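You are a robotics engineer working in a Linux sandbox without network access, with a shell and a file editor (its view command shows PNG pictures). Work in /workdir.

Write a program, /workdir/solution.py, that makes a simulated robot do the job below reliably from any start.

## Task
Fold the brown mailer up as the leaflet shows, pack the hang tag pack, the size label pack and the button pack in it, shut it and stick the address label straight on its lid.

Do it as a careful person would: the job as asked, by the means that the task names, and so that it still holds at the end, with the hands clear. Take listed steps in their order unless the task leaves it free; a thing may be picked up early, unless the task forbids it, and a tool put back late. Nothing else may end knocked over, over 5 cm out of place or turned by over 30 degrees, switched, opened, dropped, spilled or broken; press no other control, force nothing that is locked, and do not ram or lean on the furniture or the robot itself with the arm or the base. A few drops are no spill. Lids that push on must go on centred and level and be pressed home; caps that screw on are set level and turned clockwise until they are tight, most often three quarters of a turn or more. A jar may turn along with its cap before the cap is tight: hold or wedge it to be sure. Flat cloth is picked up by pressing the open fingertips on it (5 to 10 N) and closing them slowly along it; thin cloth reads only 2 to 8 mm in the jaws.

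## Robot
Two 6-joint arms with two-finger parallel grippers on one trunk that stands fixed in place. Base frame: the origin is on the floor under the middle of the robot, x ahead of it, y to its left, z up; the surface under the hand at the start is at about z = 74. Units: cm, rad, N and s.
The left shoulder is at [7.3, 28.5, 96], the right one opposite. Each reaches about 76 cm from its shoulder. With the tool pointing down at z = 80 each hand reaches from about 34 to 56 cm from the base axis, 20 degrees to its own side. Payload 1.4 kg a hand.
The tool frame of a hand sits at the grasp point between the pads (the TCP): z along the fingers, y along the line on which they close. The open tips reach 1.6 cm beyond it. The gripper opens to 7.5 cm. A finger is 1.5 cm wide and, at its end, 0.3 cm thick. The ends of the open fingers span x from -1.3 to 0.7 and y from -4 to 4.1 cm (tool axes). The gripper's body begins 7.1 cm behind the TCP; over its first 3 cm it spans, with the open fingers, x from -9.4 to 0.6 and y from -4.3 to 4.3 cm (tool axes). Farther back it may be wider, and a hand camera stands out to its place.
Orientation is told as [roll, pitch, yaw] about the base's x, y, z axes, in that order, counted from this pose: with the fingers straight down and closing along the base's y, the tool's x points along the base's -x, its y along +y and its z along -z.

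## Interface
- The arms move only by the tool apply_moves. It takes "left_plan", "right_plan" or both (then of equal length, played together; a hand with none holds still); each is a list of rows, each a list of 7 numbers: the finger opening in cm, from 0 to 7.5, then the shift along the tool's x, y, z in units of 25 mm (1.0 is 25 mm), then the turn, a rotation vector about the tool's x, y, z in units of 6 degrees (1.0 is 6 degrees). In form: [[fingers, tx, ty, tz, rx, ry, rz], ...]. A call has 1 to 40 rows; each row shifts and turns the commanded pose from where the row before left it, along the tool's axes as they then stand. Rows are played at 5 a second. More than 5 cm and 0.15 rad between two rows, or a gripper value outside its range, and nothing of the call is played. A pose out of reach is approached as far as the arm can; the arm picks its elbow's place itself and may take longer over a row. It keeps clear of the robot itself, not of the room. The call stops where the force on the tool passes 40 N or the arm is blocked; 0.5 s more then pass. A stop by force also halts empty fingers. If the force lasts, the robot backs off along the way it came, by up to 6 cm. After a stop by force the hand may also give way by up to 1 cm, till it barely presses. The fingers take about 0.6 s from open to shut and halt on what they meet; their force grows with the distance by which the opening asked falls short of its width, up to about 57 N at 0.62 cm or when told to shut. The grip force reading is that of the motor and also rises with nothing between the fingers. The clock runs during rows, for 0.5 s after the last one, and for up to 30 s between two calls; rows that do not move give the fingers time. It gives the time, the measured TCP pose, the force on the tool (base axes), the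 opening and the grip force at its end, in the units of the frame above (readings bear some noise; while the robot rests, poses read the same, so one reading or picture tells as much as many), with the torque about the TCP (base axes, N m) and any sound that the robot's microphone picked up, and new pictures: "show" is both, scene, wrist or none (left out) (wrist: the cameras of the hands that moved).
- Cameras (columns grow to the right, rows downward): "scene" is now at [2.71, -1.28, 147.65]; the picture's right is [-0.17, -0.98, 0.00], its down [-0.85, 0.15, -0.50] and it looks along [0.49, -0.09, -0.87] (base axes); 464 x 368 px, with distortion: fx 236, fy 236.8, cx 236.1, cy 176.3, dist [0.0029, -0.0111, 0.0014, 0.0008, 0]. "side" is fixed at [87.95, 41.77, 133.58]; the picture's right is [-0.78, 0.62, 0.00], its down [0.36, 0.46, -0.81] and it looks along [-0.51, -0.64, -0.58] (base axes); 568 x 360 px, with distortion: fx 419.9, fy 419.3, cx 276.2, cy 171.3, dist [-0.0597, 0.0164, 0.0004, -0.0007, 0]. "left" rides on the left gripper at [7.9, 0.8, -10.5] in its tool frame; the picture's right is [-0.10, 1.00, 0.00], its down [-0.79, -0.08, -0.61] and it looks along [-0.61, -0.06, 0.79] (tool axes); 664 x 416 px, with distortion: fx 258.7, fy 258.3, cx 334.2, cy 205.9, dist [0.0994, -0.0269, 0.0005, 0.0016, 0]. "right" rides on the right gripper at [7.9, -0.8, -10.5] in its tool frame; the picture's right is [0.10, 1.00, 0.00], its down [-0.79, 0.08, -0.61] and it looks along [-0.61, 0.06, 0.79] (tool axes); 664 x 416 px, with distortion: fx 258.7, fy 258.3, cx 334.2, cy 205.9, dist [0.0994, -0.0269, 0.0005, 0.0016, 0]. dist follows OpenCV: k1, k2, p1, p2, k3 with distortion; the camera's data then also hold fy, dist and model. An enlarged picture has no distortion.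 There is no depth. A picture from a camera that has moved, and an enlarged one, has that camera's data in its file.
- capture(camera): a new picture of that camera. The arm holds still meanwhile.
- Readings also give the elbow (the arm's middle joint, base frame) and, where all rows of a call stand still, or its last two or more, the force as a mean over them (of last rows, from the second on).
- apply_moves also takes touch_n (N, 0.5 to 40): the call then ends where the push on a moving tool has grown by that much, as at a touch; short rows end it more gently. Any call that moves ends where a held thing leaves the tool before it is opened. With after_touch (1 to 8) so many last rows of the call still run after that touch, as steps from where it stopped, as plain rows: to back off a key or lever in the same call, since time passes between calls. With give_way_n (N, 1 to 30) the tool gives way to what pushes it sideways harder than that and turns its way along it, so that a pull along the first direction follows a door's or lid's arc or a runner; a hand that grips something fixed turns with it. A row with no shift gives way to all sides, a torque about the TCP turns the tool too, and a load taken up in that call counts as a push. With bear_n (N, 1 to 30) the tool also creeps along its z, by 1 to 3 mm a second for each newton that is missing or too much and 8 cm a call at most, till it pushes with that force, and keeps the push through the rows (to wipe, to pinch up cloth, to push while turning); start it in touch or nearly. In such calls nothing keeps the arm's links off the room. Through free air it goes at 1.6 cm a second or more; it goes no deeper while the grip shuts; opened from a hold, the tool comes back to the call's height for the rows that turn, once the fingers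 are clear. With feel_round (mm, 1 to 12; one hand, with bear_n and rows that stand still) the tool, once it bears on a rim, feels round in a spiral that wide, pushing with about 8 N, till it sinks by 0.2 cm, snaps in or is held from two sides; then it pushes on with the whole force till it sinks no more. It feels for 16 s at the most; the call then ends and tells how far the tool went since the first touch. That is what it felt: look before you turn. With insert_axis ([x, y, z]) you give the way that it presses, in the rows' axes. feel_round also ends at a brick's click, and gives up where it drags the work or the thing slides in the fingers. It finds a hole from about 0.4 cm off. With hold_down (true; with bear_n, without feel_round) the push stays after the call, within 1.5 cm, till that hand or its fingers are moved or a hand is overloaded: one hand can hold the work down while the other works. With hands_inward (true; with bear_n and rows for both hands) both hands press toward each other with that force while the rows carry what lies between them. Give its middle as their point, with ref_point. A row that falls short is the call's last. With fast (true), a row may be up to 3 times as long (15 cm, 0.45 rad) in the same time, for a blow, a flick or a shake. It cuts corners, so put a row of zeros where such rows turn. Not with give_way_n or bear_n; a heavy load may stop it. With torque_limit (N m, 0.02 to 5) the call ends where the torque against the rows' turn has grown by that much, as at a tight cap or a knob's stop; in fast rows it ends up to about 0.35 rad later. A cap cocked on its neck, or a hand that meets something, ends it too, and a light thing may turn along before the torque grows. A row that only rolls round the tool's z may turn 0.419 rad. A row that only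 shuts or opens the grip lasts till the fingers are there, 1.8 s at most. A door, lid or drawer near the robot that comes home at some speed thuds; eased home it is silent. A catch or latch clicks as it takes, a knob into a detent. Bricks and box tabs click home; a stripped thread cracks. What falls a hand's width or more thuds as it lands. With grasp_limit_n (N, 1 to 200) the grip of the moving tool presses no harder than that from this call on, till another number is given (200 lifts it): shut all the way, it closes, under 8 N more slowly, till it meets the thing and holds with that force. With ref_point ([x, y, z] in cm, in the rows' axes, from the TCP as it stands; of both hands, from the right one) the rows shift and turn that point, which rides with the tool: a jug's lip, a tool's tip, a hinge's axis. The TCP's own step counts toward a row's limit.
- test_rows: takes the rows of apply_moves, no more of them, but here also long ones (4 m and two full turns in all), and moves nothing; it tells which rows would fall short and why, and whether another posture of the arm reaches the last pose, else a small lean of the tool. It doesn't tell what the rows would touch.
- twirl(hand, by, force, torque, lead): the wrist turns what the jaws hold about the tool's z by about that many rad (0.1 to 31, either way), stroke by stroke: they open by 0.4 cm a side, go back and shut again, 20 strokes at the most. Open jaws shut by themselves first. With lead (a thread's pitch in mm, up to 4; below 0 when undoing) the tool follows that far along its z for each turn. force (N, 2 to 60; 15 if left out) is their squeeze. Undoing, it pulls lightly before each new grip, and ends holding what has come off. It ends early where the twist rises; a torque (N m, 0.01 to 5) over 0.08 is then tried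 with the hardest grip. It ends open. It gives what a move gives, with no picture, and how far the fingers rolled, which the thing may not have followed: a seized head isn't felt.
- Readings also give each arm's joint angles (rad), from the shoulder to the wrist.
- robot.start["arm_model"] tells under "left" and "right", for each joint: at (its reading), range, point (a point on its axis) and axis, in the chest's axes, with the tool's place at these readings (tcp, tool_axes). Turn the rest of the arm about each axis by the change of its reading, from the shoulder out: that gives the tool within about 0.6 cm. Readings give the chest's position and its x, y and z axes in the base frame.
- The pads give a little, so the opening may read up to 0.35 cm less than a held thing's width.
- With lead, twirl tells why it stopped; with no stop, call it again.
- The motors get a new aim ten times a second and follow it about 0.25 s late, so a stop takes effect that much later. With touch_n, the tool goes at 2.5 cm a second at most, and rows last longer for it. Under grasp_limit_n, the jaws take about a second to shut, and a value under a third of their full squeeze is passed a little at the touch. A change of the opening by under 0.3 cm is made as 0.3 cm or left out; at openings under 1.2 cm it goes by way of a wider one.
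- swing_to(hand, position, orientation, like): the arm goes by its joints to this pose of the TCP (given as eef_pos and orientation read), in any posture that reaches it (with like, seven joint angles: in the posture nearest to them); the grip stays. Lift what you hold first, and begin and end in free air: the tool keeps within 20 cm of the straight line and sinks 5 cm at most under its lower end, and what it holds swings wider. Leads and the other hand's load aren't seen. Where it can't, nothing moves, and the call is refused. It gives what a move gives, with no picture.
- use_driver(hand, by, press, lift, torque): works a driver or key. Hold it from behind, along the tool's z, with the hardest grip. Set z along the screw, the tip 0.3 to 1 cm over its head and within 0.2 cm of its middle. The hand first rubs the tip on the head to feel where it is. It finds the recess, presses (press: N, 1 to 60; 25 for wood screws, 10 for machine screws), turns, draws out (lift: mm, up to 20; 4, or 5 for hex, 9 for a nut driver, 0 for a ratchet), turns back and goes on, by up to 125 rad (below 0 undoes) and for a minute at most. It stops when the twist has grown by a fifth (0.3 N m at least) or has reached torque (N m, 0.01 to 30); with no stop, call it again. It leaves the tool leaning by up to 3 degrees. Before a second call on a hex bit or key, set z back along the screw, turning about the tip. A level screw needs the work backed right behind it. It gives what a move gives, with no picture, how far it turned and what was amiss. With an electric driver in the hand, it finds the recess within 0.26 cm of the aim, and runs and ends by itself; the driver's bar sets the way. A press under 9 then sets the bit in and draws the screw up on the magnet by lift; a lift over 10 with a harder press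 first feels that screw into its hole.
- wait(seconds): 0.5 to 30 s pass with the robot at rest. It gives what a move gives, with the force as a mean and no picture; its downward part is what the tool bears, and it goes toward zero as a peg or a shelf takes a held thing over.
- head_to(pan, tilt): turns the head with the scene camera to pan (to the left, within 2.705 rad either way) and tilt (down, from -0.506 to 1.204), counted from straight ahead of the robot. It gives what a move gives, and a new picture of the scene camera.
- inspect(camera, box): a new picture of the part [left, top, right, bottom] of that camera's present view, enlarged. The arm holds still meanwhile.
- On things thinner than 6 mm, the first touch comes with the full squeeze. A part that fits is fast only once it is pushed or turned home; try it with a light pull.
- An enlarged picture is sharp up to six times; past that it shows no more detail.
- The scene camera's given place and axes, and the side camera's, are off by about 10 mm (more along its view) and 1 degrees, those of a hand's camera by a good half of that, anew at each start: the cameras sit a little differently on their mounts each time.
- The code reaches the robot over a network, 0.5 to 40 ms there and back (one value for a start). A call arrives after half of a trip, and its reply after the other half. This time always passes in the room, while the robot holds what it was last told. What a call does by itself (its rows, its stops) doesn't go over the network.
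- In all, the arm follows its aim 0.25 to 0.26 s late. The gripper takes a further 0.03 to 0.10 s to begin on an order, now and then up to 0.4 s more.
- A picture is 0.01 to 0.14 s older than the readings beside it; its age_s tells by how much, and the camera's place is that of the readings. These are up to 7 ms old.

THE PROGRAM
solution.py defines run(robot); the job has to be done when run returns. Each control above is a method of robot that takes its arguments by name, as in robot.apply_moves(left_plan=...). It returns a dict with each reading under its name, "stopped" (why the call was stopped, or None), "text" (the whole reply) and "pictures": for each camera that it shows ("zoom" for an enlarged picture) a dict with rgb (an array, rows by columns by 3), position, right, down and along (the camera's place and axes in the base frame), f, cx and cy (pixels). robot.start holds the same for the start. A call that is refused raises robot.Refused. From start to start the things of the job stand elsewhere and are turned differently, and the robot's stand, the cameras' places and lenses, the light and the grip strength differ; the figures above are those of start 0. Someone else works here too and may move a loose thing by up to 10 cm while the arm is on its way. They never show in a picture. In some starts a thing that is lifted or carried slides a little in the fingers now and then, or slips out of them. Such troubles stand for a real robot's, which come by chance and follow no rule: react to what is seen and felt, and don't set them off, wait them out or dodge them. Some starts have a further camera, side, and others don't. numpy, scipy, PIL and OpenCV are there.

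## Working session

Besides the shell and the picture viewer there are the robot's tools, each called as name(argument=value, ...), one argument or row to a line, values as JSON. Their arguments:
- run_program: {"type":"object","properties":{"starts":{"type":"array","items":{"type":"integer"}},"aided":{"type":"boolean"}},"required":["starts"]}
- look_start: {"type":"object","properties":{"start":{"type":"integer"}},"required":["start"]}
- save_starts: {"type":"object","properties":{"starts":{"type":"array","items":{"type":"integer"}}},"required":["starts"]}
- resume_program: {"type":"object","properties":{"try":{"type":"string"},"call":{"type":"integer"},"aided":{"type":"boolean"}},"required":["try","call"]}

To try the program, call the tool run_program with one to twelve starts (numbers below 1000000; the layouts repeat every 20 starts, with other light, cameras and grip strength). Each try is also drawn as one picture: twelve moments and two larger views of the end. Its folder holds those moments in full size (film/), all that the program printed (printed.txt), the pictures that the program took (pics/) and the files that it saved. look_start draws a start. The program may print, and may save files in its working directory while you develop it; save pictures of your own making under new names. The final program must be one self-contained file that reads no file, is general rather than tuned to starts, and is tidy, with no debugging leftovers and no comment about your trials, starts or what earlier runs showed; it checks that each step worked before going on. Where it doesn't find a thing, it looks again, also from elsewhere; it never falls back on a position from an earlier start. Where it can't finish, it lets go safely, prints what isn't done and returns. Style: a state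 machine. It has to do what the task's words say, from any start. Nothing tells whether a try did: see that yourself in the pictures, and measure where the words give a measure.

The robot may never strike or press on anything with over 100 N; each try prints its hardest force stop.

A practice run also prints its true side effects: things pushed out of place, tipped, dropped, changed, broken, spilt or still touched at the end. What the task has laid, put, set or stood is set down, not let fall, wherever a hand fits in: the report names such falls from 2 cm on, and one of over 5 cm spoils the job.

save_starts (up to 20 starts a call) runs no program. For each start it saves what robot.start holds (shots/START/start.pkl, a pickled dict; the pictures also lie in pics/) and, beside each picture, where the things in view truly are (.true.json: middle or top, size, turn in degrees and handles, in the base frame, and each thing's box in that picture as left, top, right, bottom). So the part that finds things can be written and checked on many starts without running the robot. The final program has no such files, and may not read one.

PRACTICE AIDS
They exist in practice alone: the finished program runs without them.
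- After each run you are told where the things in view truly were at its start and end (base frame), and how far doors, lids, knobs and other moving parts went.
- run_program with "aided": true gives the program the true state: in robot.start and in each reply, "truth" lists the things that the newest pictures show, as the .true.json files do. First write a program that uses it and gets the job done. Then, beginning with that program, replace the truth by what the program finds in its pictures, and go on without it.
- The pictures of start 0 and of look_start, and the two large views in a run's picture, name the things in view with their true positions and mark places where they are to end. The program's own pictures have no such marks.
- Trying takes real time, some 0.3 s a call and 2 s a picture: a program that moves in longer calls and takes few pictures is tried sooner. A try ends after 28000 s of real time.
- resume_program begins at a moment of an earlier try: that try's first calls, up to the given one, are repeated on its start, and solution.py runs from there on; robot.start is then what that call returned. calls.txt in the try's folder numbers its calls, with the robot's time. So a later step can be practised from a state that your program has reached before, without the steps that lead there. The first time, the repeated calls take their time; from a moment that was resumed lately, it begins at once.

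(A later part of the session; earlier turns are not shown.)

```bash
cd /workdir && cat p1_core.py
```

```text
"""Fold a roll-end mailer, put three packs in it, shut it and stick the address label on its lid.

Lengths are in cm and angles in degrees, except for joint angles and rotation vectors (rad).
The mailer's own frame has its origin on the table under the middle of the base, u towards the
back wall, v to the left and z up.
"""
import re
from collections import Counter
from enum import Enum
from itertools import product
from typing import NamedTuple

import cv2
import numpy as np
from scipy.spatial import cKDTree
from scipy.spatial.transform import Rotation

TABLE = 74.0
PLATFORM_FRONT, PLATFORM_TOP = 15.5, 86.3        # the robot's own shoulder platform
SIDE = {"left": 1, "right": -1}
OTHER = {"left": "right", "right": "left"}
TIP = np.array([0.0, 0.0, 1.6])          # middle of the fingers' ends, in the tool frame
CORNER = np.array([0.6, 0.0, 1.6])       # their corner on the camera's side, where the fingers are straight
PALM = np.array([0.65, 0.0, -6.2])
UP = np.array([0.0, 0.0, 1.0])
FREE = np.zeros(3)


class Trouble(Exception):
    """A step did not work."""


# ---------------------------------------------------------------- geometry

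def vec(*x):
    return np.array(x, float)


def unit(v):
    return np.asarray(v, float) / np.linalg.norm(v)


def rot(w):
    return cv2.Rodrigues(np.asarray(w, float))[0]


def rotvec(R):
    return Rotation.from_matrix(R).as_rotvec()


def cos_sin(deg):
    return np.cos(np.radians(deg)), np.sin(np.radians(deg))


def wrap(deg, period=360.0):
    return (deg + period / 2) % period - period / 2


def yawed(deg):
    return rot(vec(0, 0, np.radians(deg)))


def ahead(deg):
    """Leans a downward tool so that its tip leads towards +x."""
    return rot(vec(0, -np.radians(deg), 0))


def leftward(deg):
    """Leans a downward tool so that its tip leads towards +y."""
    return rot(vec(np.radians(deg), 0, 0))


def down(camera):
    """The tool pointing down, with its camera side facing this compass direction."""
    return yawed(camera) @ np.diag([1.0, -1.0, -1.0])


def tool(h, forward, inward, camera):
    """A tool attitude told for the left hand and mirrored for the right one; inward leans the tip towards the other hand."""
    return ahead(forward) @ leftward(-SIDE[h] * inward) @ down(SIDE[h] * camera)


def block(centre, yaw, size, spacing=np.inf):
    """The corners of an upright block, or a grid of points that fills it."""
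    grid = np.meshgrid(*[np.linspace(-s / 2, s / 2, int(s / spacing) + 2) for s in size])
    return centre + np.stack(grid, -1).reshape(-1, 3) @ yawed(yaw).T


def slopes(f, x, step):
    """A function's value and its derivatives, by central differences."""
    return f(x), np.stack([(f(x + d) - f(x - d)) / (2 * d.sum()) for d in np.diag(step)], 1)


def robust_fit(linearised, start, spread, scales, noise=0.4):
    """Gauss-Newton with a shrinking outlier scale and a Gaussian prior round the start."""
    x = np.array(start, float)
    prior = np.diag(1 / np.asarray(spread, float) ** 2)
    for scale in scales:
        e, J = linearised(x)
        w = 1 / (1 + (e / scale) ** 2) ** 2 / max(noise, 2 * scale) ** 2
        x -= np.linalg.solve(J.T @ (J * w[:, None]) + prior, J.T @ (w * e) + prior @ (x - start))
    return x


def through_pose(residual, pose_of, x):
    """Linearises a residual that depends on x only by way of a camera pose."""
    p, R = pose_of(x)
    e, by_pose = slopes(lambda d: residual(p + d[:3], rot(d[3:]) @ R), np.zeros(6), [0.06] * 3 + [0.002] * 3)
    moved = [pose_of(x + d) for d in np.eye(len(x)) * 1e-4]
    return e, by_pose @ np.array([np.r_[p1 - p, (R1 @ R.T)[[2, 0, 1], [1, 2, 0]]] for p1, R1 in moved]).T / 1e-4


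# ---------------------------------------------------------------- arms

class Arm:
    """One arm's kinematics, with the errors between its motors' readings and its true pose.

    errors: six joint offsets, sag of elbow and wrist, scale of two wrist joints, a shift and a tilt
    of the whole arm, and the shift and turn of the hand camera on its mount.
    """
    JOINTS = [0, 1, 3, 4, 5, 6]
    STIFFNESS = vec(7000, 7500, 7500, 1400, 1100, 1100)      # N cm / rad
    SPREAD = np.r_[np.radians([1.5, 1.0, 1.0, 3.5, 3.5, 3.5, 0.12, 0.25, 0.5, 0.4]), [3.0] * 3, np.radians([1.0] * 2),
                   [0.5] * 3, np.radians([1.2] * 3)]
    USUAL = np.r_[np.radians([0, 0, 0, 0, 0, 0, 0.45, -0.25]), np.zeros(13)]
    # Spheres (x, y, z, radius) that cover a finger, tip first, and the rest of the hand.
    FINGER = np.array([(0, 0.1, 1.1, 0.55), (-0.7, 0.3, -0.4, 1.1), (-0.3, 0.8, -2.5, 1.0), (-2.8, 0.8, -2.5, 1.1),
                       (-0.5, 1.4, -5.3, 1.4), (-4.2, 1.4, -5.2, 1.5), (-8, 1.4, -6.4, 1.5)])
    HAND = np.array([(-1, 3, -8, 1.8), (-1, -3, -8, 1.8), (-7.6, 3, -8, 1.8), (-7.6, -3, -8, 1.8), (-4.4, 0, -9.5, 3.1),
                     (-4.4, 0, -13, 3.1), (-4.4, 0, -16.6, 3.6), (-8.3, 0, -10, 1.5), (8.6, 0, -11.6, 2.1), (4, 0, -11.8, 0.8)])

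    def __init__(self, model, chest):
        self.zero = vec(*model["at"])[self.JOINTS]
        self.limits = np.array(model["range"], float)[self.JOINTS]
        self.points = np.array(model["point"], float)[self.JOINTS] + chest
        self.axes = np.array([unit(model["axis"][j]) for j in self.JOINTS])
        self.tcp = vec(*model["tcp"]) + chest
        self.tool = Rotation.from_matrix(np.array(model["tool_axes"]).T).as_matrix()
        self.errors = np.zeros(len(self.SPREAD))

    def chain(self, q):
        """Tool place and axes, and each joint's point and axis, for an arm without errors."""
        R, t, points, axes = np.eye(3), np.zeros(3), [], []
        for point, axis, angle in zip(self.points, self.axes, q - self.zero):
            points.append(R @ point + t)
            axes.append(R @ axis)
            R = R @ rot(axis * angle)
            t = points[-1] - R @ point
        return R @ self.tcp + t, R @ self.tool, np.array(points), np.array(axes)

    def bend(self, q, errors):
        """What the true joint angles have over the motors' ones."""
        p, R, points, axes = self.chain(q)
        masses = np.array([(points[2] + points[3]) / 2, points[3], points[4], p + R @ vec(-4, 0, -11)])
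        load = [np.cross(masses[j - 2:] - points[j], -UP) @ axes[j] @ vec(0.1, 0.04, 0.04, 0.08)[j - 2:] for j in (2, 3)]
        wrist = errors[7] * load[1] + errors[8] * (q[3] - 0.6)
        return errors[:6] + vec(0, 0, errors[6] * load[0], wrist, errors[9] * (q[4] - 1.57), 0)

    def true_chain(self, q, errors):
        p, R, points, axes = self.chain(q + self.bend(q, errors) if errors.any() else q)
        tilt = rot(np.r_[errors[13:15], 0])
        shift = errors[10:13] + self.points[0] - tilt @ self.points[0]
        return tilt @ p + shift, tilt @ R, points @ tilt.T + shift, axes @ tilt.T

    def true_pose(self, q, errors=None):
        return self.true_chain(q, self.errors if errors is None else errors)[:2]

    def spheres(self, q, g, tips=True, errors=None):
        """Centres and radii of spheres that cover the hand and the forearm."""
        p, R, points, axes = self.true_chain(q, self.errors if errors is None else errors)
        finger = self.FINGER[0 if tips else 3:] + (0, g / 2, 0, 0)
        hand = np.vstack([self.HAND, finger, finger * (1, -1, 1, 1)])
        motor = p + R @ self.HAND[6, :3] - 6.5 * axes[4]
        forearm = np.linspace(points[3], points[2], 5)
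        return np.vstack([p + hand[:, :3] @ R.T, motor, forearm]), np.r_[hand[:, 3], 3.6, 4.6, [3.8] * 4]

    def platform_room(self, q):
        """How far the robot reckons an aim to be from its own platform; it holds back one that comes within a centimetre."""
        centres, radii = self.spheres(q, 7.5, errors=0 * self.errors)
        return (np.maximum(centres[:, 0] - PLATFORM_FRONT, centres[:, 2] - PLATFORM_TOP) - radii).min()

    def give_per_newton(self, q, part=TIP):
        """How far each joint's aim has to lead for a force at a part of the tool."""
        p, R, points, axes = self.chain(q)
        return np.cross(axes, p + R @ part - points) / self.STIFFNESS[:, None]

    def solve(self, p, R, seed, errors=None):
        """Motor angles that put the true tool at a pose, and by how far they miss it (cm)."""
        best = None
        for q in (seed, vec(*seed[:3], 0.5, 1.57, 1.2), vec(*seed[:3], 0.5, 1.57, -1.2)):
            for _ in range(40):
                here, turned, points, axes = self.true_chain(q, self.errors if errors is None else errors)
                miss = np.r_[p - here, 20 * rotvec(R @ turned.T)]
                if np.linalg.norm(miss) < 0.005:
                    return q, 0.0
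                J = np.r_[np.cross(axes, here - points).T, 20 * axes.T]
                dq = np.linalg.solve(J.T @ J + np.eye(6), J.T @ miss)
                q = np.clip(q + dq / max(1, np.abs(dq).max() / 0.4), *self.limits.T)
            if best is None or np.linalg.norm(miss) < best[1] - 0.1:
                best = q, np.linalg.norm(miss)
        return best


class Stop(NamedTuple):
    """A true tool pose with the fingers' opening and the force (N) that a part of it is to exert there. None keeps either."""
    p: np.ndarray
    R: np.ndarray
    g: float = None
    push: np.ndarray = FREE
    part: np.ndarray = TIP


class Hands:
    """Moves both tools through stops. The joints are springs: aim = where a hand should be + give, which makes its push."""

    def __init__(self, robot):
        self.robot, self.last = robot, robot.start
        self.arm = {h: Arm(robot.start["arm_model"][h], vec(*robot.start["chest position"])) for h in SIDE}
        self.opening = {h: min(7.5, self.last[h + "_grip_width"]) for h in SIDE}
        self.want, self.give, self.sent, self.clicks, self.moved_last = {}, {}, {}, 0, "right"
        for h in SIDE:
            self.resync(h)

    def resync(self, h):
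        self.want[h], self.give[h], self.sent[h] = self.joints(h), np.zeros(6), self.reading(h)

    def settle(self, h):
        """Counts on from where the hand has got to, under the strain that it now has."""
        q = self.joints(h)
        self.want[h], self.give[h] = q, self.want[h] + self.give[h] - q

    def joints(self, h):
        """The motors' angles, taken from the pose reading, which has less noise than theirs."""
        arm, read = self.arm[h], vec(*self.last[h + "_joint angles"])[Arm.JOINTS]
        q, miss = arm.solve(*self.reading(h), read, 0 * arm.errors)
        return q if miss < 0.05 else read

    def reading(self, h):
        turn = Rotation.from_euler("xyz", self.last[h + "_orientation"]).as_matrix()
        return vec(*self.last[h + "_eef_pos"]), turn @ down(180)

    def pose(self, h):
        return self.arm[h].true_pose(self.joints(h))

    def goal(self, h):
        return self.arm[h].true_pose(self.want[h])

    def width(self, h):
        return self.last[h + "_grip_width"]

    def force(self, h):
        """The force that the tip exerts, by how far the joints give."""
        q = self.joints(h)
        return np.linalg.lstsq(self.arm[h].give_per_newton(q), self.want[h] + self.give[h] - q, rcond=None)[0]

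    def leeway(self, h, stop, margin=0.05):
        """How much nearer to the platform a stop might be; far below zero if the joints, less a margin, do not reach it."""
        arm = self.arm[h]
        q, miss = arm.solve(stop.p, stop.R, self.want[h])
        if miss > 0.05 or np.abs(arm.limits - q[:, None]).min() < margin:
            return -100.0
        return arm.platform_room(q + arm.give_per_newton(q, stop.part) @ stop.push) - 1

    def reaches(self, h, stop, margin=0.05):
        return self.leeway(h, stop, margin) > 0

    def solve(self, h, p, R, seed):
        q, miss = self.arm[h].solve(p, R, seed)
        if miss > 1.0:
            raise Trouble(f"the {h} hand does not reach {np.round(p, 1)}")
        return q

    def move(self, step=2.0, turn=7.0, show="none", options=None, **ways):
        """Straight lines from stop to stop; both hands' lists are played side by side."""
        ways = {h: way if isinstance(way, list) else [way] for h, way in ways.items()}
        tracks = {h: [(self.want[h], self.give[h], self.opening[h])] for h in ways}
        for stops in zip(*ways.values()):
            legs, count = {}, 1
            for h, (p, R, g, push, part) in zip(ways, stops):
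                q, give, opening = tracks[h][-1]
                p0, R0 = self.arm[h].true_pose(q)
                more = 0 * give if push is None else self.arm[h].give_per_newton(self.arm[h].solve(p, R, q)[0], part) @ push - give
                legs[h] = p0, R0, p - p0, rotvec(R0.T @ R), give, more, opening if g is None else g
                need = max(np.linalg.norm(p - p0) / step, np.degrees(np.linalg.norm(legs[h][3])) / turn, abs(more).max() / 0.03)
                count = max(count, int(np.ceil(need - 0.05)))
            for h, (p0, R0, shift, swing, give, more, g) in legs.items():
                for k in np.arange(1, count + 1) / count:
                    tracks[h].append((self.solve(h, p0 + k * shift, R0 @ rot(k * swing), tracks[h][-1][0]), give + k * more, g))
        return self.play(tracks, show, options)

    def swing(self, h, route, g):
        """Goes through free air by the joints, from one set of motor angles to the next."""
        self.play({h: [(self.want[h], self.give[h], g)] + [(q, np.zeros(6), g) for q in route]})
        self.anchor(h)

    def anchor(self, h):
        """Tells the robot a free hand's aim in absolute terms, since it shifts the aim of a hand that was held back."""
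        p, R = self.arm[h].chain(self.want[h])[:2]
        try:
            self.last = self.robot.swing_to(hand=h, position=p.tolist(), like=np.insert(self.want[h], 2, 0).tolist(),
                                            orientation=Rotation.from_matrix(R @ down(180).T).as_euler("xyz").tolist())
        except self.robot.Refused:
            return
        self.sent[h] = p, R
        if self.last["stopped"]:
            self.resync(h)

    def play(self, tracks, show="none", options=None):
        """Has lists of (motor angles, give, opening) played. Card slipping past a finger ends a call; then it goes on."""
        self.moved_last = next(iter(tracks))
        while True:
            aims = {h: (self.want[h], self.give[h], self.opening[h]) for h in SIDE}
            rows, legs = self.rows(tracks)
            for i in range(0, len(legs), 40):
                plans = {h + "_plan": rows[h][i:i + 40] for h in rows}
                self.last = self.robot.apply_moves(show=show if i + 40 >= len(legs) else "none", **plans, **(options or {}))
                self.clicks += self.last["text"].count("click")
                if self.last["stopped"]:
                    break
            else:
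                return self.last
            for h in SIDE:
                self.resync(h)
            if "left the tool" not in self.last["stopped"]:
                raise Trouble(self.last["stopped"])
            reached = legs[i + int(re.search(r"row (\d+)", self.last["stopped"])[1]) - 1]
            left = legs[-1] + 1 - reached
            tracks = {h: [(self.want[h], self.give[h], 0)] + (tracks[h][reached:] if h in tracks else [aims[h]] * left) for h in SIDE}

    def rows(self, tracks):
        """The rows for each hand, and for each row the point of the tracks that it heads for."""
        rows, owners = {h: [] for h in tracks}, []
        for i in range(1, len(next(iter(tracks.values())))):
            count = 1
            while True:
                legs = {h: self.leg(h, track[i - 1], track[i], count) for h, track in tracks.items()}
                if all(np.linalg.norm(row[1:4]) < 1.7 and np.linalg.norm(row[4:]) < 1.4 for leg, _ in legs.values() for row in leg):
                    break
                count += 1
            owners += [i] * count
            for h, (leg, end) in legs.items():
                rows[h] += leg
                self.sent[h], (self.want[h], self.give[h], self.opening[h]) = end, tracks[h][i]
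        return rows, owners

    def leg(self, h, start, end, count):
        rows, (p0, R0) = [], self.sent[h]
        q0, q1 = start[0] + start[1], end[0] + end[1]
        for k in np.arange(1, count + 1) / count:
            p, R = self.arm[h].chain(q0 + k * (q1 - q0))[:2]
            rows.append(np.r_[end[2], R0.T @ (p - p0) / 2.5, np.degrees(rotvec(R0.T @ R)) / 6].tolist())
            p0, R0 = p, R
        return rows, (p0, R0)

    def rest(self, h, g=None, rows=2, show="none", options=None):
        """Stands still, to work the fingers or to let the arm settle."""
        return self.play({h: [(self.want[h], self.give[h], self.opening[h] if g is None else g)] * (rows + 1)}, show, options)
```

```bash
cd /workdir && cat p3_bench.py
```

```text
# ---------------------------------------------------------------- the bench

PARKED = {h: Stop(vec(25, 31 * s, TABLE + 26), down(180)) for h, s in SIDE.items()}
LOOKOUT = {h: Stop(vec(29, 20 * s - 4, TABLE + 24), yawed(-58 * s) @ ahead(28) @ down(180), 7.5) for h, s in SIDE.items()}
PACK_LOOKS = [Stop(vec(x, y, TABLE + 24), ahead(lean) @ down(180), 7.5) for x, y, lean in ((27, -28, 0), (36, -24, 25), (30, -6, 15))]
LABEL_LOOKS = [Stop(vec(x, y, TABLE + 22), ahead(20) @ down(180), 7.5) for x, y in ((38, 24), (30, 14))]
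IN_SIDE_WALL = {"front ear": 89.5, "back ear": 89.5, "outer": 89.5, "top": 82, "inner": 98}
# Looks at the flat blank that calibrate the left hand: tip x, y, z from the blank, lean ahead, lean inward, camera side.
CALIBRATION_LOOKS = [
    (-4, -2, 14, 15, 45, 240), (0, 4, 16, -20, 45, 240), (-6, -3, 10, 0, -5, 220), (0, 4, 10, 35, -15, 220),
    (0, 9, 12, 5, 45, 150), (-4, 6, 13, 40, 20, 130), (-7, 6, 13, 15, -10, 90), (10, 7, 11, 35, 15, 70),
    (3, 9, 15, 35, 10, 60), (-1, 9, 13, 0, 30, 50)]


def blank_gap(pose, points):
    """The least distance from the flat blank at (x, y, yaw) to these points."""
    local = (points - vec(*pose[:2], 0)) @ yawed(pose[2])
    return sample(OUTLINE, (local[:, :2] + GRID_ORIGIN) * GRID).min() if len(points) else np.inf


class Bench:
    """What is known of the things on the table, how they are found, and how the hands get about among them."""

    def __init__(self, robot):
        self.robot = robot
        self.hands = Hands(robot)
        self.white, self.mount, self.head_errors = {}, {}, np.zeros(6)
        self.centre, self.yaw = None, 0.0                # the mailer's frame
        self.folds = {name: 0.0 for name in PANELS}
        self.last_seen = None                            # both, as the last look found them
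        self.packs = {}                                  # those on the table, by name: (centre, yaw)
        self.label = None                                # on the feeder: (centre, direction from the free end to the far one)
        self.held = {}                                   # by hand: a thing's name, and the stop at which it was taken
        self.table_front, self.wall, self.leaflet = 0.0, -100.0, np.zeros((0, 3))

    # ---- frames

    def world(self, point):
        return self.centre + np.asarray(point, float) @ yawed(self.yaw).T

    def local(self, point):
        return (point - self.centre) @ yawed(self.yaw)

    def at(self, point, R, g=None, part=TIP, push=FREE):
        """The stop that puts a part of the tool at a point, all in the mailer's frame."""
        B = yawed(self.yaw)
        return Stop(self.world(point) - B @ R @ part, B @ R, g, B @ push, part)

    def where(self, h, part=TIP):
        p, R = self.hands.pose(h)
        return self.local(p + R @ part)

    def frame(self, panel, folds):
        """A panel's turn and shift from the flat blank, with some creases at other angles than now."""
        return panel_frames({**self.folds, **folds})[panel]

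    def work_place(self):
        """Where the hands reach every fold (x, y, yaw), as near as feeder, leaflet and the table's edges allow."""
        if self.folds["back"] > 30:
            return vec(40.5, max(-4.5, self.wall + 37.5), 0)
        fixed = np.vstack([self.feeder_points(), self.leaflet])
        places = [vec(x, y, 0) for x in np.arange(max(31, self.table_front + 7), 42, 0.5) for y in np.arange(max(-9, self.wall + 37), 0, 0.5)]
        return min(places, key=lambda p: np.hypot(p[0] - 36, p[1] + 4) + 10 * max(0, 1.2 - blank_gap(p, fixed)))

    def off_place(self):
        """By how many times its tolerance the mailer is off the work place."""
        off = vec(*self.centre[:2], wrap(self.yaw)) - self.work_place()
        return np.abs(off / (1.0, 1.0, 2.5)).max()

    # ---- getting about

    def feeder_points(self):
        if self.label is None:
            return np.zeros((0, 3))
        centre, yaw = self.label
        feeder = block(centre + yawed(yaw) @ vec(FEEDER_BEHIND, 0, -FEEDER[2] / 2), yaw, FEEDER, 1.5)
        return np.vstack([feeder, block(centre, yaw, LABEL, 1.5)])

    def pack_points(self, but=None):
        return np.vstack([np.zeros((0, 3))] + [block(*place, PACKS[name].size, 1.2) for name, place in self.packs.items() if name != but])

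    def obstacles(self, but=None):
        frames = panel_frames(self.folds)
        mailer = [self.world(points @ frames[name][0].T + frames[name][1]) for name, points in PANEL_POINTS.items() if name != but]
        return cKDTree(np.vstack(mailer + [self.feeder_points(), self.pack_points(but)]))

    def clearance(self, h, postures, g, obstacles, tips=True, load=0.0):
        """The least room that a hand has in these postures; load is the radius of what it holds."""
        hands, least = self.hands, np.inf
        others, their_radii = hands.arm[OTHER[h]].spheres(hands.want[OTHER[h]], hands.opening[OTHER[h]])
        for q in postures:
            centres, radii = hands.arm[h].spheres(q, g, tips)
            if load:
                centres, radii = np.vstack([centres, hands.arm[h].true_pose(q)[0]]), np.r_[radii, load]
            x, y, z = centres.T
            gaps = [z - TABLE + 0.5, y - self.wall - 1, np.maximum(x - PLATFORM_FRONT, z - PLATFORM_TOP), obstacles.query(centres)[0] - 0.3,
                    (np.linalg.norm(centres[:, None] - others, axis=2) - their_radii).min(1) - 1]
            least = min(least, (np.min(gaps, 0) - radii).min())
        return least

    def room_at(self, h, stops, obstacles, tips=False):
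        """The least room that a hand has at these stops, or far below zero where it doesn't reach one."""
        hands, least = self.hands, np.inf
        for stop in stops:
            if (least := min(least, hands.leeway(h, stop, 0.1))) < -3:
                return least
        return min(least, self.clearance(h, [hands.solve(h, stop.p, stop.R, hands.want[h]) for stop in stops], stops[0].g, obstacles, tips))

    def travel(self, h, stop, load=0.0):
        """Takes a hand through free air to a stop, by the simplest way that has room."""
        hands, arm, obstacles = self.hands, self.hands.arm[h], self.obstacles()
        g = hands.opening[h] if stop.g is None else stop.g
        start, end = hands.want[h], hands.solve(h, stop.p, stop.R, hands.want[h])
        if np.abs(end - start).max() < 0.01 and g == hands.opening[h]:
            return

        def shifted(q, *shift):
            p, R = arm.true_pose(q)
            return arm.solve(p + shift, R, q)[0]

        def routes():
            yield [end]
            aside = hands.solve(h, *PARKED[h][:2], start)
            for up, back, out in ((5, 0, 0), (10, 3, 0), (6, 6, 0), (6, 2, 8), (16, 5, 0), (10, 8, 10)):
                first, last = (shifted(q, -back, out * SIDE[h], up) for q in (start, end))
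                yield from ([first, end], [last, end], [first, last, end], [first, aside, last, end])

        def room(route):
            legs = [np.linspace(a, b, int(np.abs(b - a).max() / 0.1) + 3)[1:] for a, b in zip([start] + route, route)]
            return self.clearance(h, np.vstack(legs), max(g, hands.width(h)), obstacles, load=load)

        enough, best = min(2.0, room([start]) - 0.2, self.clearance(h, [end], max(g, hands.width(h)), obstacles, load=load) - 0.2), None
        for route in routes():
            found = room(route)
            if best is None or found > best[0] + 0.1:
                best = found, route
            if found >= enough:
                break
        hands.swing(h, best[1], g)
        if np.linalg.norm(hands.pose(h)[0] - stop.p) > 2.5:
            hands.resync(h)
            raise Trouble(f"the {h} hand was held back on its way")

    def move(self, h, stops, **how):
        return self.hands.move(**{h: stops}, **how)

    def park(self):
        for h in SIDE:
            self.travel(h, PARKED[h])

    # ---- looking

    def head_view(self, picture):
        view = View(picture, self.white.get("scene"))
        self.white["scene"] = view.white
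        view.p, view.R = head_pose(view, self.head_errors)
        return view

    def overview(self):
        self.hands.last = self.robot.head_to(pan=0.0, tilt=1.05)
        return self.head_view(self.hands.last["pictures"]["scene"])

    def close_up(self, overview, points, border=4):
        pixels = overview.pixels(np.asarray(points))
        low, high = pixels.min(0) - border, pixels.max(0) + border
        half = max((high - low) / overview.size).clip(1 / 6, 1) * overview.size / 2
        middle = np.clip((low + high) / 2, half, overview.size - half)
        box = [int(x) for x in np.r_[middle - half, middle + half]]
        return self.head_view(self.robot.inspect(camera="scene", box=box)["pictures"]["zoom"])

    def hand_view(self, h):
        self.hands.last = self.hands.rest(h, rows=1, show="wrist")
        view, (p, R) = View(self.hands.last["pictures"][h], self.white[h]), self.hands.pose(h)
        place, axes = mounted(self.mount[h], self.hands.arm[h].errors)
        view.p, view.R = p + R @ place, R @ axes
        return view

    def find_blank(self, with_head=False):
        overview = self.overview()
        self.centre, self.yaw, share = search_blank(overview)
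        if share < 0.5:
            raise Trouble("the flat mailer is not in view")
        view = self.close_up(overview, self.world([(u, v, 0) for *_, outline in PANELS.values() for u, v in outline]))
        self.centre, self.yaw, errors, share = fit_blank(view, self.centre, self.yaw, with_head)
        self.head_errors += errors
        return share

    def calibrate_hand(self, h):
        """Fits an arm's errors to what its camera sees of the flat blank; gives the share of the rim that fits."""
        hands, shots = self.hands, []
        middle = np.clip(self.centre, (35, -6, TABLE), (41, 1, TABLE))
        stops = [Stop(middle + vec(x, y * SIDE[h], z) - tool(h, *lean) @ TIP, tool(h, *lean), 7.5) for x, y, z, *lean in CALIBRATION_LOOKS]
        for stop in stops + [LOOKOUT[h]]:
            self.travel(h, stop)
            shots.append((hands.rest(h, show="wrist")["pictures"][h], hands.joints(h)))
        self.white[h] = np.median([View(picture).white for picture, _ in shots], 0)
        shots = [(View(picture, self.white[h]), q) for picture, q in shots]
        p, R = hands.reading(h)
        self.mount[h] = R.T @ (shots[-1][0].p - p), R.T @ shots[-1][0].R
        hands.arm[h].errors, share = fit_arm(hands.arm[h], shots, self.mount[h], hands.width(h), self.centre, self.yaw)
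        self.travel(h, PARKED[h])
        return share

    def find_bounds(self):
        """The table's front edge, the wall at its right edge and the foot of the leaflet."""
        self.table_front, self.wall, self.leaflet = table_bounds(self.overview())

    def spot(self, search, fit, h=None):
        """The first of a search's finds that an exact fit bears out, in the view of a hand or in close-ups from the head."""
        view = self.hand_view(h) if h else self.overview()
        for rough in search(view):
            if found := fit(view if h else self.close_up(view, block(*rough, (14, 14, 2))), *rough):
                return found

    def find_packs(self, names):
        """Looks for these packs with the head, and for those that it misses with the right hand's camera."""
        self.park()
        self.packs = {name: place for name, place in self.packs.items() if name not in names}
        for stop in [None] + PACK_LOOKS:
            for name in [name for name in names if name not in self.packs]:
                if stop:
                    self.travel("right", stop)
                if found := self.spot(lambda view: search_pack(view, name), lambda view, *rough: fit_pack(view, name, *rough), stop and "right"):
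                    self.packs[name] = found

    def find_label(self):
        """Looks for the label on its feeder with the head, and if need be with the left hand's camera."""
        self.park()
        for stop in [None] + LABEL_LOOKS:
            if stop:
                self.travel("left", stop)
            if found := self.spot(search_label, fit_label, stop and "left"):
                self.label = found
                return
        raise Trouble("the label is not in view")

    def locked(self, h):
        return self.folds[h + " outer"] > 80 and self.folds[h + " top"] + self.folds[h + " inner"] > 160

    def loose_creases(self):
        """All creases but those that a finished side wall holds."""
        fixed = [name for h in SIDE if self.locked(h) for name in ("front", "back", *(f"{h} {part}" for part in IN_SIDE_WALL))]
        return [name for name in NAMES if name not in fixed]

    def look(self, *changed):
        """Measures the mailer's place and creases from three sides; the changed creases may stand at any angle. Gives the head's view."""
        for h in SIDE:
            self.travel(h, LOOKOUT[h]._replace(g=None if h in self.held else 7.5))
        guesses = [np.r_[self.centre[:2], self.yaw, [self.folds[name] for name in NAMES]]]
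        if self.last_seen is not None and abs(self.last_seen - guesses[0]).max() > 5:
            guesses.append(self.last_seen)
        overview = self.overview()
        extent = np.vstack([Shape(x).corners for x in guesses + [shift_mailer(CardView(overview), guesses[0])]])
        views = [self.close_up(overview, extent, 10)] + [self.hand_view(h) for h in SIDE]
        x, share = track_mailer(views, guesses, changed)
        if share < 0.8:
            x, share = max((x, share), track_mailer(views, guesses, [*changed, *self.loose_creases()]), key=lambda fit: fit[1])
        if share < 0.55:
            raise Trouble("the mailer is not clearly seen")
        self.last_seen, self.centre, self.yaw, self.folds = x, vec(*x[:2], TABLE), x[2], dict(zip(NAMES, x[3:]))
        for h in filter(self.locked, SIDE):
            self.folds.update({f"{h} {part}": angle for part, angle in IN_SIDE_WALL.items()}, front=89)
        return views[0]
```

```bash
cd /workdir && cat p4_fold.py
```

```text
# ---------------------------------------------------------------- folding

def moment(stiffness, angle, rest=-np.inf):
    """What a crease holds against being bent to an angle (N cm): it is a spring until it yields."""
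    return stiffness * np.clip(angle - rest, 0, 0.4 * angle + 9.6)


def sprung_back(angle):
    """Where a crease comes to rest after it was bent to an angle."""
    return 0.6 * (angle - 16)


def landing(stop):
    """The stops that bring a hand down slowly, since a bump counts as a high force."""
    hovering = [stop._replace(p=stop.p + up * UP, push=FREE) for up in (1.2, 0.8, 0.5, 0.25, 0)]
    return hovering + [stop._replace(push=share * stop.push) for share in (0.15, 0.35, 1)]


class Folder(Bench):
    """The hands' work on the mailer. Each step leaves in self.folds what it expects the creases to be."""

    # ---- holding and letting go

    def press_on(self, h, spot, R, force):
        self.travel(h, self.at((*spot, 5), R, 0, CORNER))
        self.move(h, landing(self.at((*spot, CARD), R, 0, CORNER, -force * UP)))

    def lift_off(self, h, up=8):
        p, R = self.hands.goal(h)
        self.move(h, [Stop(p, R), Stop(p + up * UP, R)])

    def pinch_wall(self, h, force=10):
        """Takes a finished side wall between the fingers and presses it on the table."""
        def astride(z, g, n=0):
            return self.at((1 - 0.7 * (z - 3), 8.5 * SIDE[h], z), ahead(35) @ down(180), g, TIP, -n * UP)

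        self.travel(h, astride(10, 3.5))
        self.move(h, astride(3, 3.5))
        self.hands.rest(h, 0)
        self.move(h, astride(3, 0, force))

    def let_go(self, h, back=9):
        hands = self.hands
        p, R = hands.pose(h)
        self.move(h, Stop(p, R))
        hands.rest(h, min(7.5, max(3.0, hands.width(h) + 1)), options=dict(grasp_limit_n=200))
        while back > 1 and not hands.reaches(h, Stop(p - back * R[:, 2], R)):
            back -= 1
        self.move(h, Stop(p - back * R[:, 2], R))

    def press_ridge(self, h):
        """Holds the box down with the fingertips astride the outer corner of a side wall."""
        s, R = SIDE[h], tool(h, 8, 55, 180)
        upper = vec(0, np.sign(R[2, 1]) * 0.65, 1.6)
        stops = [self.at((-1, s * (8.25 + out), WALL_TOP + up), R, 1.3, upper, n * vec(0, -0.12 * s, -1))
                 for up, out, n in ((4, 4, 0), (0.5, 2, 0), (0.4, -0.2, 0), (0, -0.2, 3), (0, 0, 16))]
        self.travel(h, stops[0])
        self.move(h, stops[1:])

    # ---- flaps that lie on the table

    def stroke(self, h, flap, choices, out, length, angle, most_lean):
        """One fingertip stands on the card behind a crease. The other closes on the flap's edge and takes it up as the hand leans back.

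        choices are pairs of a point on the crease and a tool attitude, the squarest first, which a flat flap needs.
        Gives the angle at which the flap is to come to rest.
        """
        hands, out, obstacles = self.hands, vec(*out, 0), self.obstacles(but=flap)
        axis, press = np.cross(out, UP), -13 * UP
        reach, height = length * vec(*cos_sin(angle))

        def heel(g):
            return vec(0.6, -np.sign(R[:, 1] @ out) * g / 2, 1.6)

        def stand(lean, g, push=FREE, up=0.0, asked=None):
            return self.at(foot + up * UP, rot(axis * np.radians(lean)) @ R, asked or g, heel(g), push)

        def footing():
            return vec(*self.where(h, heel(hands.width(h)))[:2], CARD)

        def by_leaning(base, asked):
            stops = []
            for lean in np.r_[1, np.linspace(0, most_lean, most_lean // 8 + 2)[1:]]:
                c, s = cos_sin(lean)
                stops.append(stand(lean, base * c + np.sqrt(max(1, length ** 2 - (base * s + height) ** 2)), press - 2 * out, asked=asked))
            return stops, lean, angle + lean

        def by_closing(base):
            top = min(most_lean, 45, np.degrees(np.arcsin(min(1, (length - 1.5) / max(base, 0.1)))))
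            peak, stops = min(168, 90 + top + np.degrees(np.arcsin(min(1, base * cos_sin(top)[0] / length)))), []
            for a in np.linspace(angle, peak, int(abs(peak - angle) / 8) + 2):
                lean = np.interp(a, [angle, 130, 150, 170], [0, top, top, top - 15 * (base > length - 0.3)])
                c, s = cos_sin(a - lean)
                span = base * cos_sin(lean)[0] + length * c if c > 0 else base * cos_sin(a)[1] / s
                stops.append(stand(lean, np.clip(span + 0.25, 1.25, 7.5), press - 3 * out * (a > 90)))
            return stops, lean, peak

        leans, behind = range(most_lean, 24, -5), min(7.1 - reach, length + 0.3)
        plans = list(product(choices, leans[:-1])) if angle < 5 else [(choice, lean) for lean in leans for choice in choices]
        for needed, (choice, most_lean) in product((0.2, -1), plans):
            crease, R = vec(*choice[0], CARD), choice[1]
            foot = crease - behind * out
            stops, lean, _ = by_leaning(behind, 7.5) if angle < 31 else by_closing(behind)
            if self.room_at(h, [stand(lean, 7.5, press), stand(-4, 7.5, press - 3 * out)] + stops[::-2], obstacles) > needed:
                break
        else:
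            raise Trouble(f"there is no room to raise the {flap} flap")
        self.travel(h, stand(-4, 7.5, up=height + 3))
        self.move(h, landing(stand(-4, 7.5, press - 3 * out)) + [stand(-3, 7.5, press - 3 * out)] * 2)
        foot = footing()
        behind = (crease - foot) @ out
        asked = behind + reach - 1.8
        if angle < 31:
            self.move(h, [stand(a, 7.1, press - 3 * out, asked=asked) for a in np.linspace(-3, -1.5, 6)], options=dict(grasp_limit_n=7))
            foot = footing()
            if angle > 12 and hands.width(h) < asked + 0.6:
                angle = max(31, np.degrees(np.arccos(np.clip((hands.width(h) - behind) / length, 0, 1))))
        stops, lean, peak = by_leaning(hands.width(h) - reach, asked) if angle < 31 else by_closing(behind)
        self.move(h, stops + stops[-1:] * 2, turn=8.2, options=dict(grasp_limit_n=7 if angle < 31 else 16))
        foot = footing()
        self.move(h, [stand(lean, g, press) for g in np.linspace(hands.width(h), 7.5, 4)[[1, 2, 3, 3]]], options=dict(grasp_limit_n=200))
        foot = footing()
        self.move(h, [stand(lean, 7.5), stand(lean, 7.5, up=1.5), stand(lean / 2, 7.5, up=length + 2.5)], turn=8.2)
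        return max(angle, sprung_back(peak))

    def crease_inner_wall(self, h):
        s, top = SIDE[h], self.folds[h + " top"]
        choices = [((-1, 15.45 * s), ahead(forward) @ down(180)) for forward in (8, 2, 15)]
        self.folds[h + " inner"] = self.stroke(h, h + " inner", choices, (0, s), 6.3, top + self.folds[h + " inner"], 55) - top

    def fold_back_ear(self, side):
        name, s = side + " back ear", SIDE[side]
        choices = [((8.3, 8.5 * s), ahead(forward) @ down(180)) for forward in (5, 10, 15, 22)]
        self.folds[name] = self.stroke("right", name, choices, (0, s), 5.15, self.folds[name], 50 if self.folds[name] < 31 else 40)

    def raise_front(self):
        choices = [((-5.67, v), leftward(skew) @ down(270)) for skew in (4, 12, 25) for v in (-3.5, 3.5)]
        self.folds["front"] = self.stroke("right", "front", choices, (-1, 0), 6.18, self.folds["front"], 50)

    # ---- flaps that stand

    def set_front(self):
        """Pushes the front wall over with the back of a shut finger until its ears give, so that it stays upright."""
        def pushing(angle, load, off=(0, 0, 0)):
            Q, t = self.frame("front", {"front": angle})
            outward, normal = -Q[:, 0], Q[:, 2]
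            R = ahead(np.interp(angle, [75, 115], [20, 38])) @ leftward(10) @ down(270)
            s = np.sign(R[:, 1] @ (normal - outward))
            flank = R @ vec(0, -s * 0.19, 0.98)
            flank = unit(flank * (1, 0, 1))
            tip = Q @ vec(-11.85, -4, 0) + t + 1.2 * (flank if flank @ normal < 0 else -outward)
            return self.at(tip + off, R, 0, vec(0, s * 0.22, 1.6), load * moment(0.374, angle) / (5 if angle > 70 else 6.18) * normal)

        start = self.folds["front"]
        self.press_on("left", (3, 6), tool("left", 20, 30, 130), 15)
        self.travel("right", pushing(start, 0, (-2, 0, 4)))
        self.move("right", [pushing(start, 0, (back, 0, 0)) for back in (-1.5, -0.7, 0)]
                  + [pushing(a, 1) for a in (72, 80, 90, 100, 110, 118, 124, 128, 131, 133) if a > start])
        for loads in ((1.2, 1.4, 1.7, 2), (2.3, 2.6, 2.9, 3.2, 3.2, 3.2)):
            self.move("right", [pushing(133 + 3.5 * load, load) for load in loads])
        self.move("right", [pushing(*x) for x in ((138, 2), (133, 1), (120, 0.7), (100, 0.4), (80, 0), (70, 0), (70, 0, (0, 0, 5)))])
        self.folds.update({"front": 84, "left front ear": -8, "right front ear": -8})
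        self.lift_off("left")

    def fold_front_ear(self, h):
        """Pinches the ear from above and turns it right round."""
        hands, s, name = self.hands, SIDE[h], h + " front ear"

        def pinching(angle, g=None, up=0.0):
            Q, t = self.frame(name, {name: angle})
            z, x = Q[:, 0], -s * Q[:, 1]
            return self.at(Q @ vec(-9.07 - up, 12.2 * s, CARD / 2) + t, np.c_[x, np.cross(z, x), z], g, CORNER)

        self.press_on(OTHER[h], (1, -13 * s), tool(OTHER[h], 10, 25, 180), 15)
        start = first = self.folds[name]
        while first < start + 45 and not hands.reaches(h, pinching(first), 0.04):
            first += 2
        R = pinching(first).R
        above, astride = (Stop(stop.p + (stop.R - R) @ CORNER, R, 4) for stop in (pinching(start, up=6), pinching(start)))
        self.travel(h, above)
        self.move(h, [astride, pinching(first, 3), pinching(first + 3, 0)])
        hands.rest(h, 0)
        self.move(h, [pinching(a) for a in [*np.arange(first + 10, 166, 12), 166, 166, *np.linspace(166, 88, 7)]])
        hands.rest(h, 2.5, rows=1)
        self.move(h, pinching(88, 2.5, 7))
        self.folds[name] = 86
        self.lift_off(OTHER[h])

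    def crease_outer_wall(self, h):
        """Pinches the raised inner wall and takes the outer wall up by it."""
        hands, s = self.hands, SIDE[h]
        start, top, rest = self.folds[h + " outer"], self.folds[h + " top"], self.folds[h + " inner"]
        steep = max(top + rest, 55 - start)

        def pinching(outer, inner, g=None, up=0.0, load=0):
            folds = {h + " outer": outer, h + " inner": inner - top}
            (Q, t), R = self.frame(h + " inner", folds), leftward(-s * (90 - outer - inner)) @ ahead(15) @ down(180)
            push = load * moment(0.255, outer, start) / 6.5 * self.frame(h + " outer", folds)[0][:, 2]
            return self.at(Q @ vec(0, 19.4 * s, CARD / 2) + t - up * R[:, 2], R, g, CORNER, push)

        self.press_on(OTHER[h], (0, -3 * s), tool(OTHER[h], 10, 32, 180), 15)
        stop, R = pinching(start, top + rest), pinching(start, steep).R
        astride = Stop(stop.p + (stop.R - R) @ CORNER, R, 4)
        self.travel(h, Stop(astride.p - 5 * R[:, 2], R, 4))
        self.move(h, [astride, pinching(start, steep, 3), pinching(start, steep, 0)])
        hands.rest(h, 0)
        self.move(h, [pinching(a, np.interp(a, [40, 90], [steep, 25]), load=1) for a in [*np.arange(start + 10, 90, 10), 90, 90]])
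        self.move(h, [pinching(*x) for x in ((75, 28), (60, 32), (46, 36))])
        hands.rest(h, 3, rows=1)
        self.move(h, pinching(46, 36, 3, 7))
        self.folds[h + " outer"] = 42
        self.lift_off(OTHER[h])

    def hold_back_up(self):
        """Cranks the back wall up by its ears, hand over hand; the left hand then keeps it up and the box down.

        While both hands have an ear they take the mailer farther out, where the side walls can be pressed.
        """
        hands = self.hands

        def take_ear(h):
            name = h + " back ear"
            riding = self.frame(name, {name: 90})[0].T @ ahead(3) @ down(180)

            def pinching(angle, g=None, back=0.0, press=0.0, ear=self.folds[name]):
                Q, t = self.frame(name, {"back": angle, name: ear})
                return self.at(Q @ (vec(8.45, 11.15 * SIDE[h], CARD / 2) - back * riding[:, 2]) + t, Q @ riding, g, TIP, -press * UP)

            self.travel(h, pinching(self.folds["back"], 4, 7))
            self.move(h, pinching(self.folds["back"], 4))
            hands.rest(h, 0, rows=1)
            return pinching

        right = None
        if self.folds["back"] < 36:
            right = take_ear("right")
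            self.move("right", [right(a, press=1.5) for a in np.linspace(self.folds["back"], 46, 7)])
            self.folds["back"] = 46
        left = take_ear("left")
        if right:
            self.centre, self.yaw = vec(*self.work_place()[:2] - (1, 0), TABLE), 0.0
            hands.move(step=1, turn=3, left=[left(46, press=1)] * 2, right=[right(46, press=1)] * 2)
            self.move("right", right(46, 0))
            hands.rest("right", 3, rows=1)
            self.move("right", right(46, 3, 8))
            self.travel("right", PARKED["right"])
        held = left(86, press=8, ear=90)
        tip, edge = yawed(self.yaw) @ leftward(2.5) @ yawed(-self.yaw), self.world((0, 8.83, 0.1))
        self.move("left", [left(a, press=2) for a in np.linspace(self.folds["back"], 86, 7)]
                  + [held, held._replace(p=edge + tip @ (held.p - edge), R=tip @ held.R)])
        self.folds["back"] = 86

    def roll_wall(self, h):
        """One fingertip rolls the inner wall over the ears while the other backs the outer wall; then the palm presses the tabs home."""
        hands, s, forward = self.hands, SIDE[h], ahead(46) @ down(180)
        outer0, top0, inner0 = (self.folds[f"{h} {name}"] for name in ("outer", "top", "inner"))

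        def rolling(outer, top, inner, radius, gap=0.2, off=0.0, load=1):
            outer, top, inner = max(outer, outer0), max(top, top0), max(inner, inner0)
            folds = {h + " outer": outer, h + " top": top, h + " inner": inner}
            (Q, t), (P, c) = self.frame(h + " inner", folds), self.frame(h + " outer", folds)
            lead = Q @ vec(2.7, s * (15.81 + radius), 0) + t
            across = lead - (P @ vec(2.7, s * 13.13, -gap) + c)
            lean = np.clip(np.degrees(np.arctan2(across[2], -s * across[1])), 0, np.interp(outer, [45, 85], [38, 56]))
            g = np.clip(np.hypot(across[1], max(across[2], 0)), 1.3, 5)
            on_inner = moment(0.24, inner, inner0 - 3) / radius
            on_outer = max(0, 0.255 * (outer - outer0) - on_inner * (radius + 7 * cos_sin(top + inner)[0])) / 4.3 * (outer > 85)
            push = load * (on_inner * Q[:, 2] + on_outer * P[:, 2])
            push[0] = 0.2 * abs(push[1])
            return self.at(lead - off * Q[:, 2], leftward(-s * lean) @ forward, g, vec(0.3, -s * g / 2, 1.6), push)

        def astride(z, g, force=0, v=8.5, u=2.7):
            return self.at((u, s * v, z), forward, g, TIP, -force * UP)._replace(part=PALM)

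        clear = rolling(0, 0, 0, 2.4, off=2.8, load=0)
        self.travel(h, clear._replace(p=clear.p + yawed(self.yaw) @ vec(-3, 3 * s, 7)))
        self.move(h, [clear._replace(p=clear.p + yawed(self.yaw) @ vec(-2, 2.5 * s, 1)), clear, rolling(0, 0, 0, 2.4, load=0)])
        self.move(h, [rolling(*x) for x in ((55, 3, inner0 + 3, 2.4), (70, 6, inner0 + 10, 2.5), (85, 8, 60, 2.6), (88, 10, 74, 2.7), (89, 12, 88, 2.8))])
        self.move(h, [rolling(*x, gap=0.1) for x in ((89, 12, 105, 2.9), (89, 12, 122, 3), (89, 20, 132, 3.2))])
        self.move(h, [astride(z, g, n, 9.1 - g / 2) for z, g, n in ((3.6, 2, 0), (3.1, 1.6, 0), (2.7, 1.3, 0), (2.2, 1.3, 8))])
        self.move(h, [astride(1.9, 1.3, 12)] * 2)
        self.folds.update({h + " outer": 90, h + " top": 85, h + " inner": 95})
        self.seat_tabs(h)
        p, R = hands.pose(h)
        self.move(h, [Stop(p, R, 1.3, -3 * UP, PALM), astride(2.7, 1.3)], options=dict(grasp_limit_n=200))
        self.move(h, [astride(2.7, 3)] * 2 + [astride(10, 3, u=-4.3)])

    def seat_tabs(self, h):
        """With the palm on the wall's top, the fingers bring the tabs over their slots and let them be pressed in, until they click."""
        hands = self.hands

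        def press(force, g, limit):
            self.move(h, [Stop(*hands.pose(h), g, -force * UP, PALM)] * 3, options=dict(grasp_limit_n=limit))

        hands.clicks = 0
        press(24, 1.3, 200)
        for force in (27, 29, 32, 32):
            if hands.clicks >= 2:
                break
            for step in ((10, 1.3, 200), (10, 0, 25), (force, 0, 25), (force, 1.3, 200)):
                press(*step)
        press(27, 1.3, 200)

    # ---- the lid

    def crease_wings(self):
        """Both hands pinch the lid's wings and turn them in, one after the other."""
        c, s = cos_sin(48)

        def pinching(h, angle, g=None, back=0.0, turn=0.0):
            z, x = vec(-c, -SIDE[h] * s, 0), vec(-s, SIDE[h] * c, 0)
            Q, t = self.frame(h + " wing", {h + " wing": angle})
            R = Q @ leftward(SIDE[h] * turn) @ np.c_[x, np.cross(z, x), z]
            return self.at(Q @ (vec(19.37, SIDE[h] * 11.56, CARD / 2) - back * z) + t, R, g)

        def both(angles, *how):
            self.hands.move(**{h: [pinching(h, a, *how) for a in angles[h]] for h in SIDE})

        start, rest = {h: self.folds[h + " wing"] for h in SIDE}, sprung_back(120)
        for h in SIDE:
            self.travel(h, pinching(h, start[h], 4, 5, 12))
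        both({h: [start[h]] for h in SIDE}, 4)
        both({h: [start[h]] * 4 for h in SIDE}, 0)
        both({"left": np.linspace(start["left"], 90, 11).clip(None, 30), "right": np.linspace(start["right"], 132, 11).clip(None, 120)})
        both({"left": [30] * 6, "right": np.linspace(120, 50, 6)})
        both({"left": np.linspace(36, 132, 9).clip(None, 120), "right": [50] * 9})
        both({"left": np.linspace(120, rest, 5), "right": np.linspace(50, rest, 5)})
        both({h: [rest] * 2 for h in SIDE}, 2.5)
        both({h: [rest] for h in SIDE}, 2.5, 6)
        self.folds.update({h + " wing": rest for h in SIDE})

    def flatten_wings(self):
        """With one finger behind the lid, each hand wipes its wing round and pinches it flat, so that it stays square."""
        Q, t = self.frame("lid", {"back": 88})

        def wiping(h, angle, slack, load=1.0, out=0.0, up=0.0, radius=4.2):
            rest = self.folds[h + " wing"]
            c, s = cos_sin(rest if angle is None else angle)
            depth = radius * s - CARD / 2 * c + CARD / 2
            g = np.clip(depth + slack, 0, 7.5)
            point = Q @ vec(18.97 + up, SIDE[h] * (7.66 + radius * c + CARD / 2 * s + out), depth - max(g, 0.6) / 2) + t
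            push = load * moment(0.22, angle or 0, rest) / radius * s
            return self.at(point, tool(h, 5 + 2 * up, 55, 90), g, vec(-0.55, 0, 1.6), vec(0, -SIDE[h] * push, 0))

        def both(steps, **how):
            self.hands.move(**{h: [wiping(h, *step) for step in steps] for h in SIDE}, **how)

        for h in SIDE:
            self.travel(h, wiping(h, None, 2.5, 0, 5, 4))
        both([(None, 2.5, 0, 2.5), (None, 2.5, 0)])
        both([step for step in ((75, 2.3), (90, 2), (105, 1.8), (118, 1.5), (130, 1.1), (140, 0.7)) if step[0] > self.folds["left wing"]])
        both([(150, 0.3, 0.7), (160, 0, 0.3), (170, -2, 0)], options=dict(grasp_limit_n=15))
        both([(172, -2, 0)] * 6)
        both([(164, 0.3, 0), (152, 0.6, 0.3), (138, 0.9, 0.3), (125, 1.2, 0, 0, 0, 5), (115, 1.2, 0, 1, 0, 6.6)], options=dict(grasp_limit_n=200))
        both([(90, 1.2, 0, 3, 0, 6.2), (90, 1.2, 0, 6, 3, 6.2)])
        self.folds.update({h + " wing": 90 for h in SIDE})

    def crease_tuck(self):
        """Pinches the tuck flap from above and bends it forward."""
        hands, lid0, tuck0 = self.hands, self.folds["lid"], self.folds["tuck"]

        def pinching(lid, tuck, lean, g=0.0, off=-CARD / 2, up=0.0):
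            Q, t = self.frame("tuck", {"lid": lid, "tuck": max(tuck, tuck0)})
            R = ahead(lean) @ down(270)
            return self.at(Q @ vec(26.85 + up, 0, -off) + t, R, g, vec(0, np.sign(R[0, 1]) * g / 2, 1.6))

        top = 85
        while top > 60 and not hands.reaches("right", pinching(-15, top, top - 15), 0.06):
            top -= 3
        self.press_ridge("left")
        self.travel("right", pinching(lid0, 0, 35, 4, 2, 4))
        self.move("right", [pinching(lid0, *x) for x in ((0, 30, 4, 1.8), (8, 28, 2.5, 0.6), (16, 26, 1.2, 0.2), (25, 25))])
        hands.rest("right", 0)
        bends = (-5, 36), (-9, 47), (-13, 58), (-15, top), (-15, top), (-9, 55), (-3, 45), (0, 36)
        self.move("right", [pinching(lid, tuck, lid + tuck) for lid, tuck in bends])
        self.move("right", [pinching(0, 36, 36, 4, 1.85, up) for up in (0, 0, 3)])
        self.folds["tuck"] = 33
        self.lift_off("left")

    def shut_lid(self):
        """The front fingertip curls the tuck flap in and draws the lid down; the rear one lands on the lid and presses it home."""
        g, radius, v = 5.4, 3.7, 1.5
        lid0, tuck0 = self.folds["lid"], self.folds["tuck"]
        rear = vec(0, np.sign(down(270)[0, 1]) * g / 2, 1.6)

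        def touches(lid, tuck, clear=0.0, off=0.0, up=0.0):
            """Where the front fingertip is on the flap, and how far from its crease the rear one is on the lid."""
            folds = {"back": 90, "lid": lid, "tuck": tuck}
            (Q, t), (L, e) = self.frame("tuck", folds), self.frame("lid", folds)
            front = Q @ vec(22.95 + radius + up, v, -off) + t
            along, _, depth = L.T @ (front - e)
            along -= np.sqrt(max(0, g * g - (depth + clear) ** 2))
            return front, L @ vec(along, v, -clear) + e, along - 11.97, Q, L

        def curling(lid, tuck, clear=0.0, lean=None, load=1, off=0.0, up=0.0):
            front, back, lever, Q, L = touches(lid, tuck, clear, off, up)
            (c, s), on_tuck = cos_sin(tuck), moment(0.33, tuck, tuck0) / radius
            lacking = moment(0.65, lid, lid0) - on_tuck * (radius + 11 * c)
            push = on_tuck * Q[:, 2] + (lacking / max(11 * s, 5) * Q[:, 0] if clear else lacking / lever * L[:, 2])
            lean = np.degrees(np.arctan2(*(back - front)[[2, 0]])) if lean is None else lean
            return self.at(front, ahead(lean) @ down(270), g, rear * (1, -1, 1), load * push)

        def pressing(lid, load=1.0, lean=-4, off=0.0):
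            lever, (L, e) = touches(69, 111)[2], self.frame("lid", {"back": 90, "lid": lid})
            return self.at(L @ vec(11.97 + lever, v, -off) + e, ahead(lean) @ down(270), g, rear, load * moment(0.65, lid, lid0) / lever * L[:, 2])

        self.press_ridge("left")
        self.travel("right", curling(lid0, tuck0, 1, 30, 0, 2, 2.5))
        self.move("right", [curling(lid0, tuck0, 1, 28, 0, 1.5), curling(lid0, tuck0, 1, 24, 0, 0.2)])
        self.move("right", [curling(max(lid, lid0), max(tuck, tuck0 + more), 1, lean) for lid, tuck, more, lean in ((14, 45, 8, 20), (28, 55, 14, 16), (36, 65, 18, 14))])
        self.move("right", [curling(*x) for x in ((40, 80, 1.2), (42, 92, 1), (43, 102, 0.7), (45, 107), (45, 108), (45, 108))])
        self.move("right", [curling(*x) for x in ((52, 114), (58, 114), (58, 114), (64, 113), (69, 111), (69, 111))])
        self.move("right", [pressing(*x) for x in ((71, 1, 20), (73, 1, 8), (75,), (82, 1.5), (82, 1.5), (89, 1.8), (89, 1.8), (92, 2.7), (92, 2.7), (92, 2.7))])
        self.move("right", [pressing(90, 0), pressing(88, 0, off=3), pressing(88, 0, off=8)])
        self.folds.update({"lid": 91, "tuck": 88})
        self.lift_off("left")
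```

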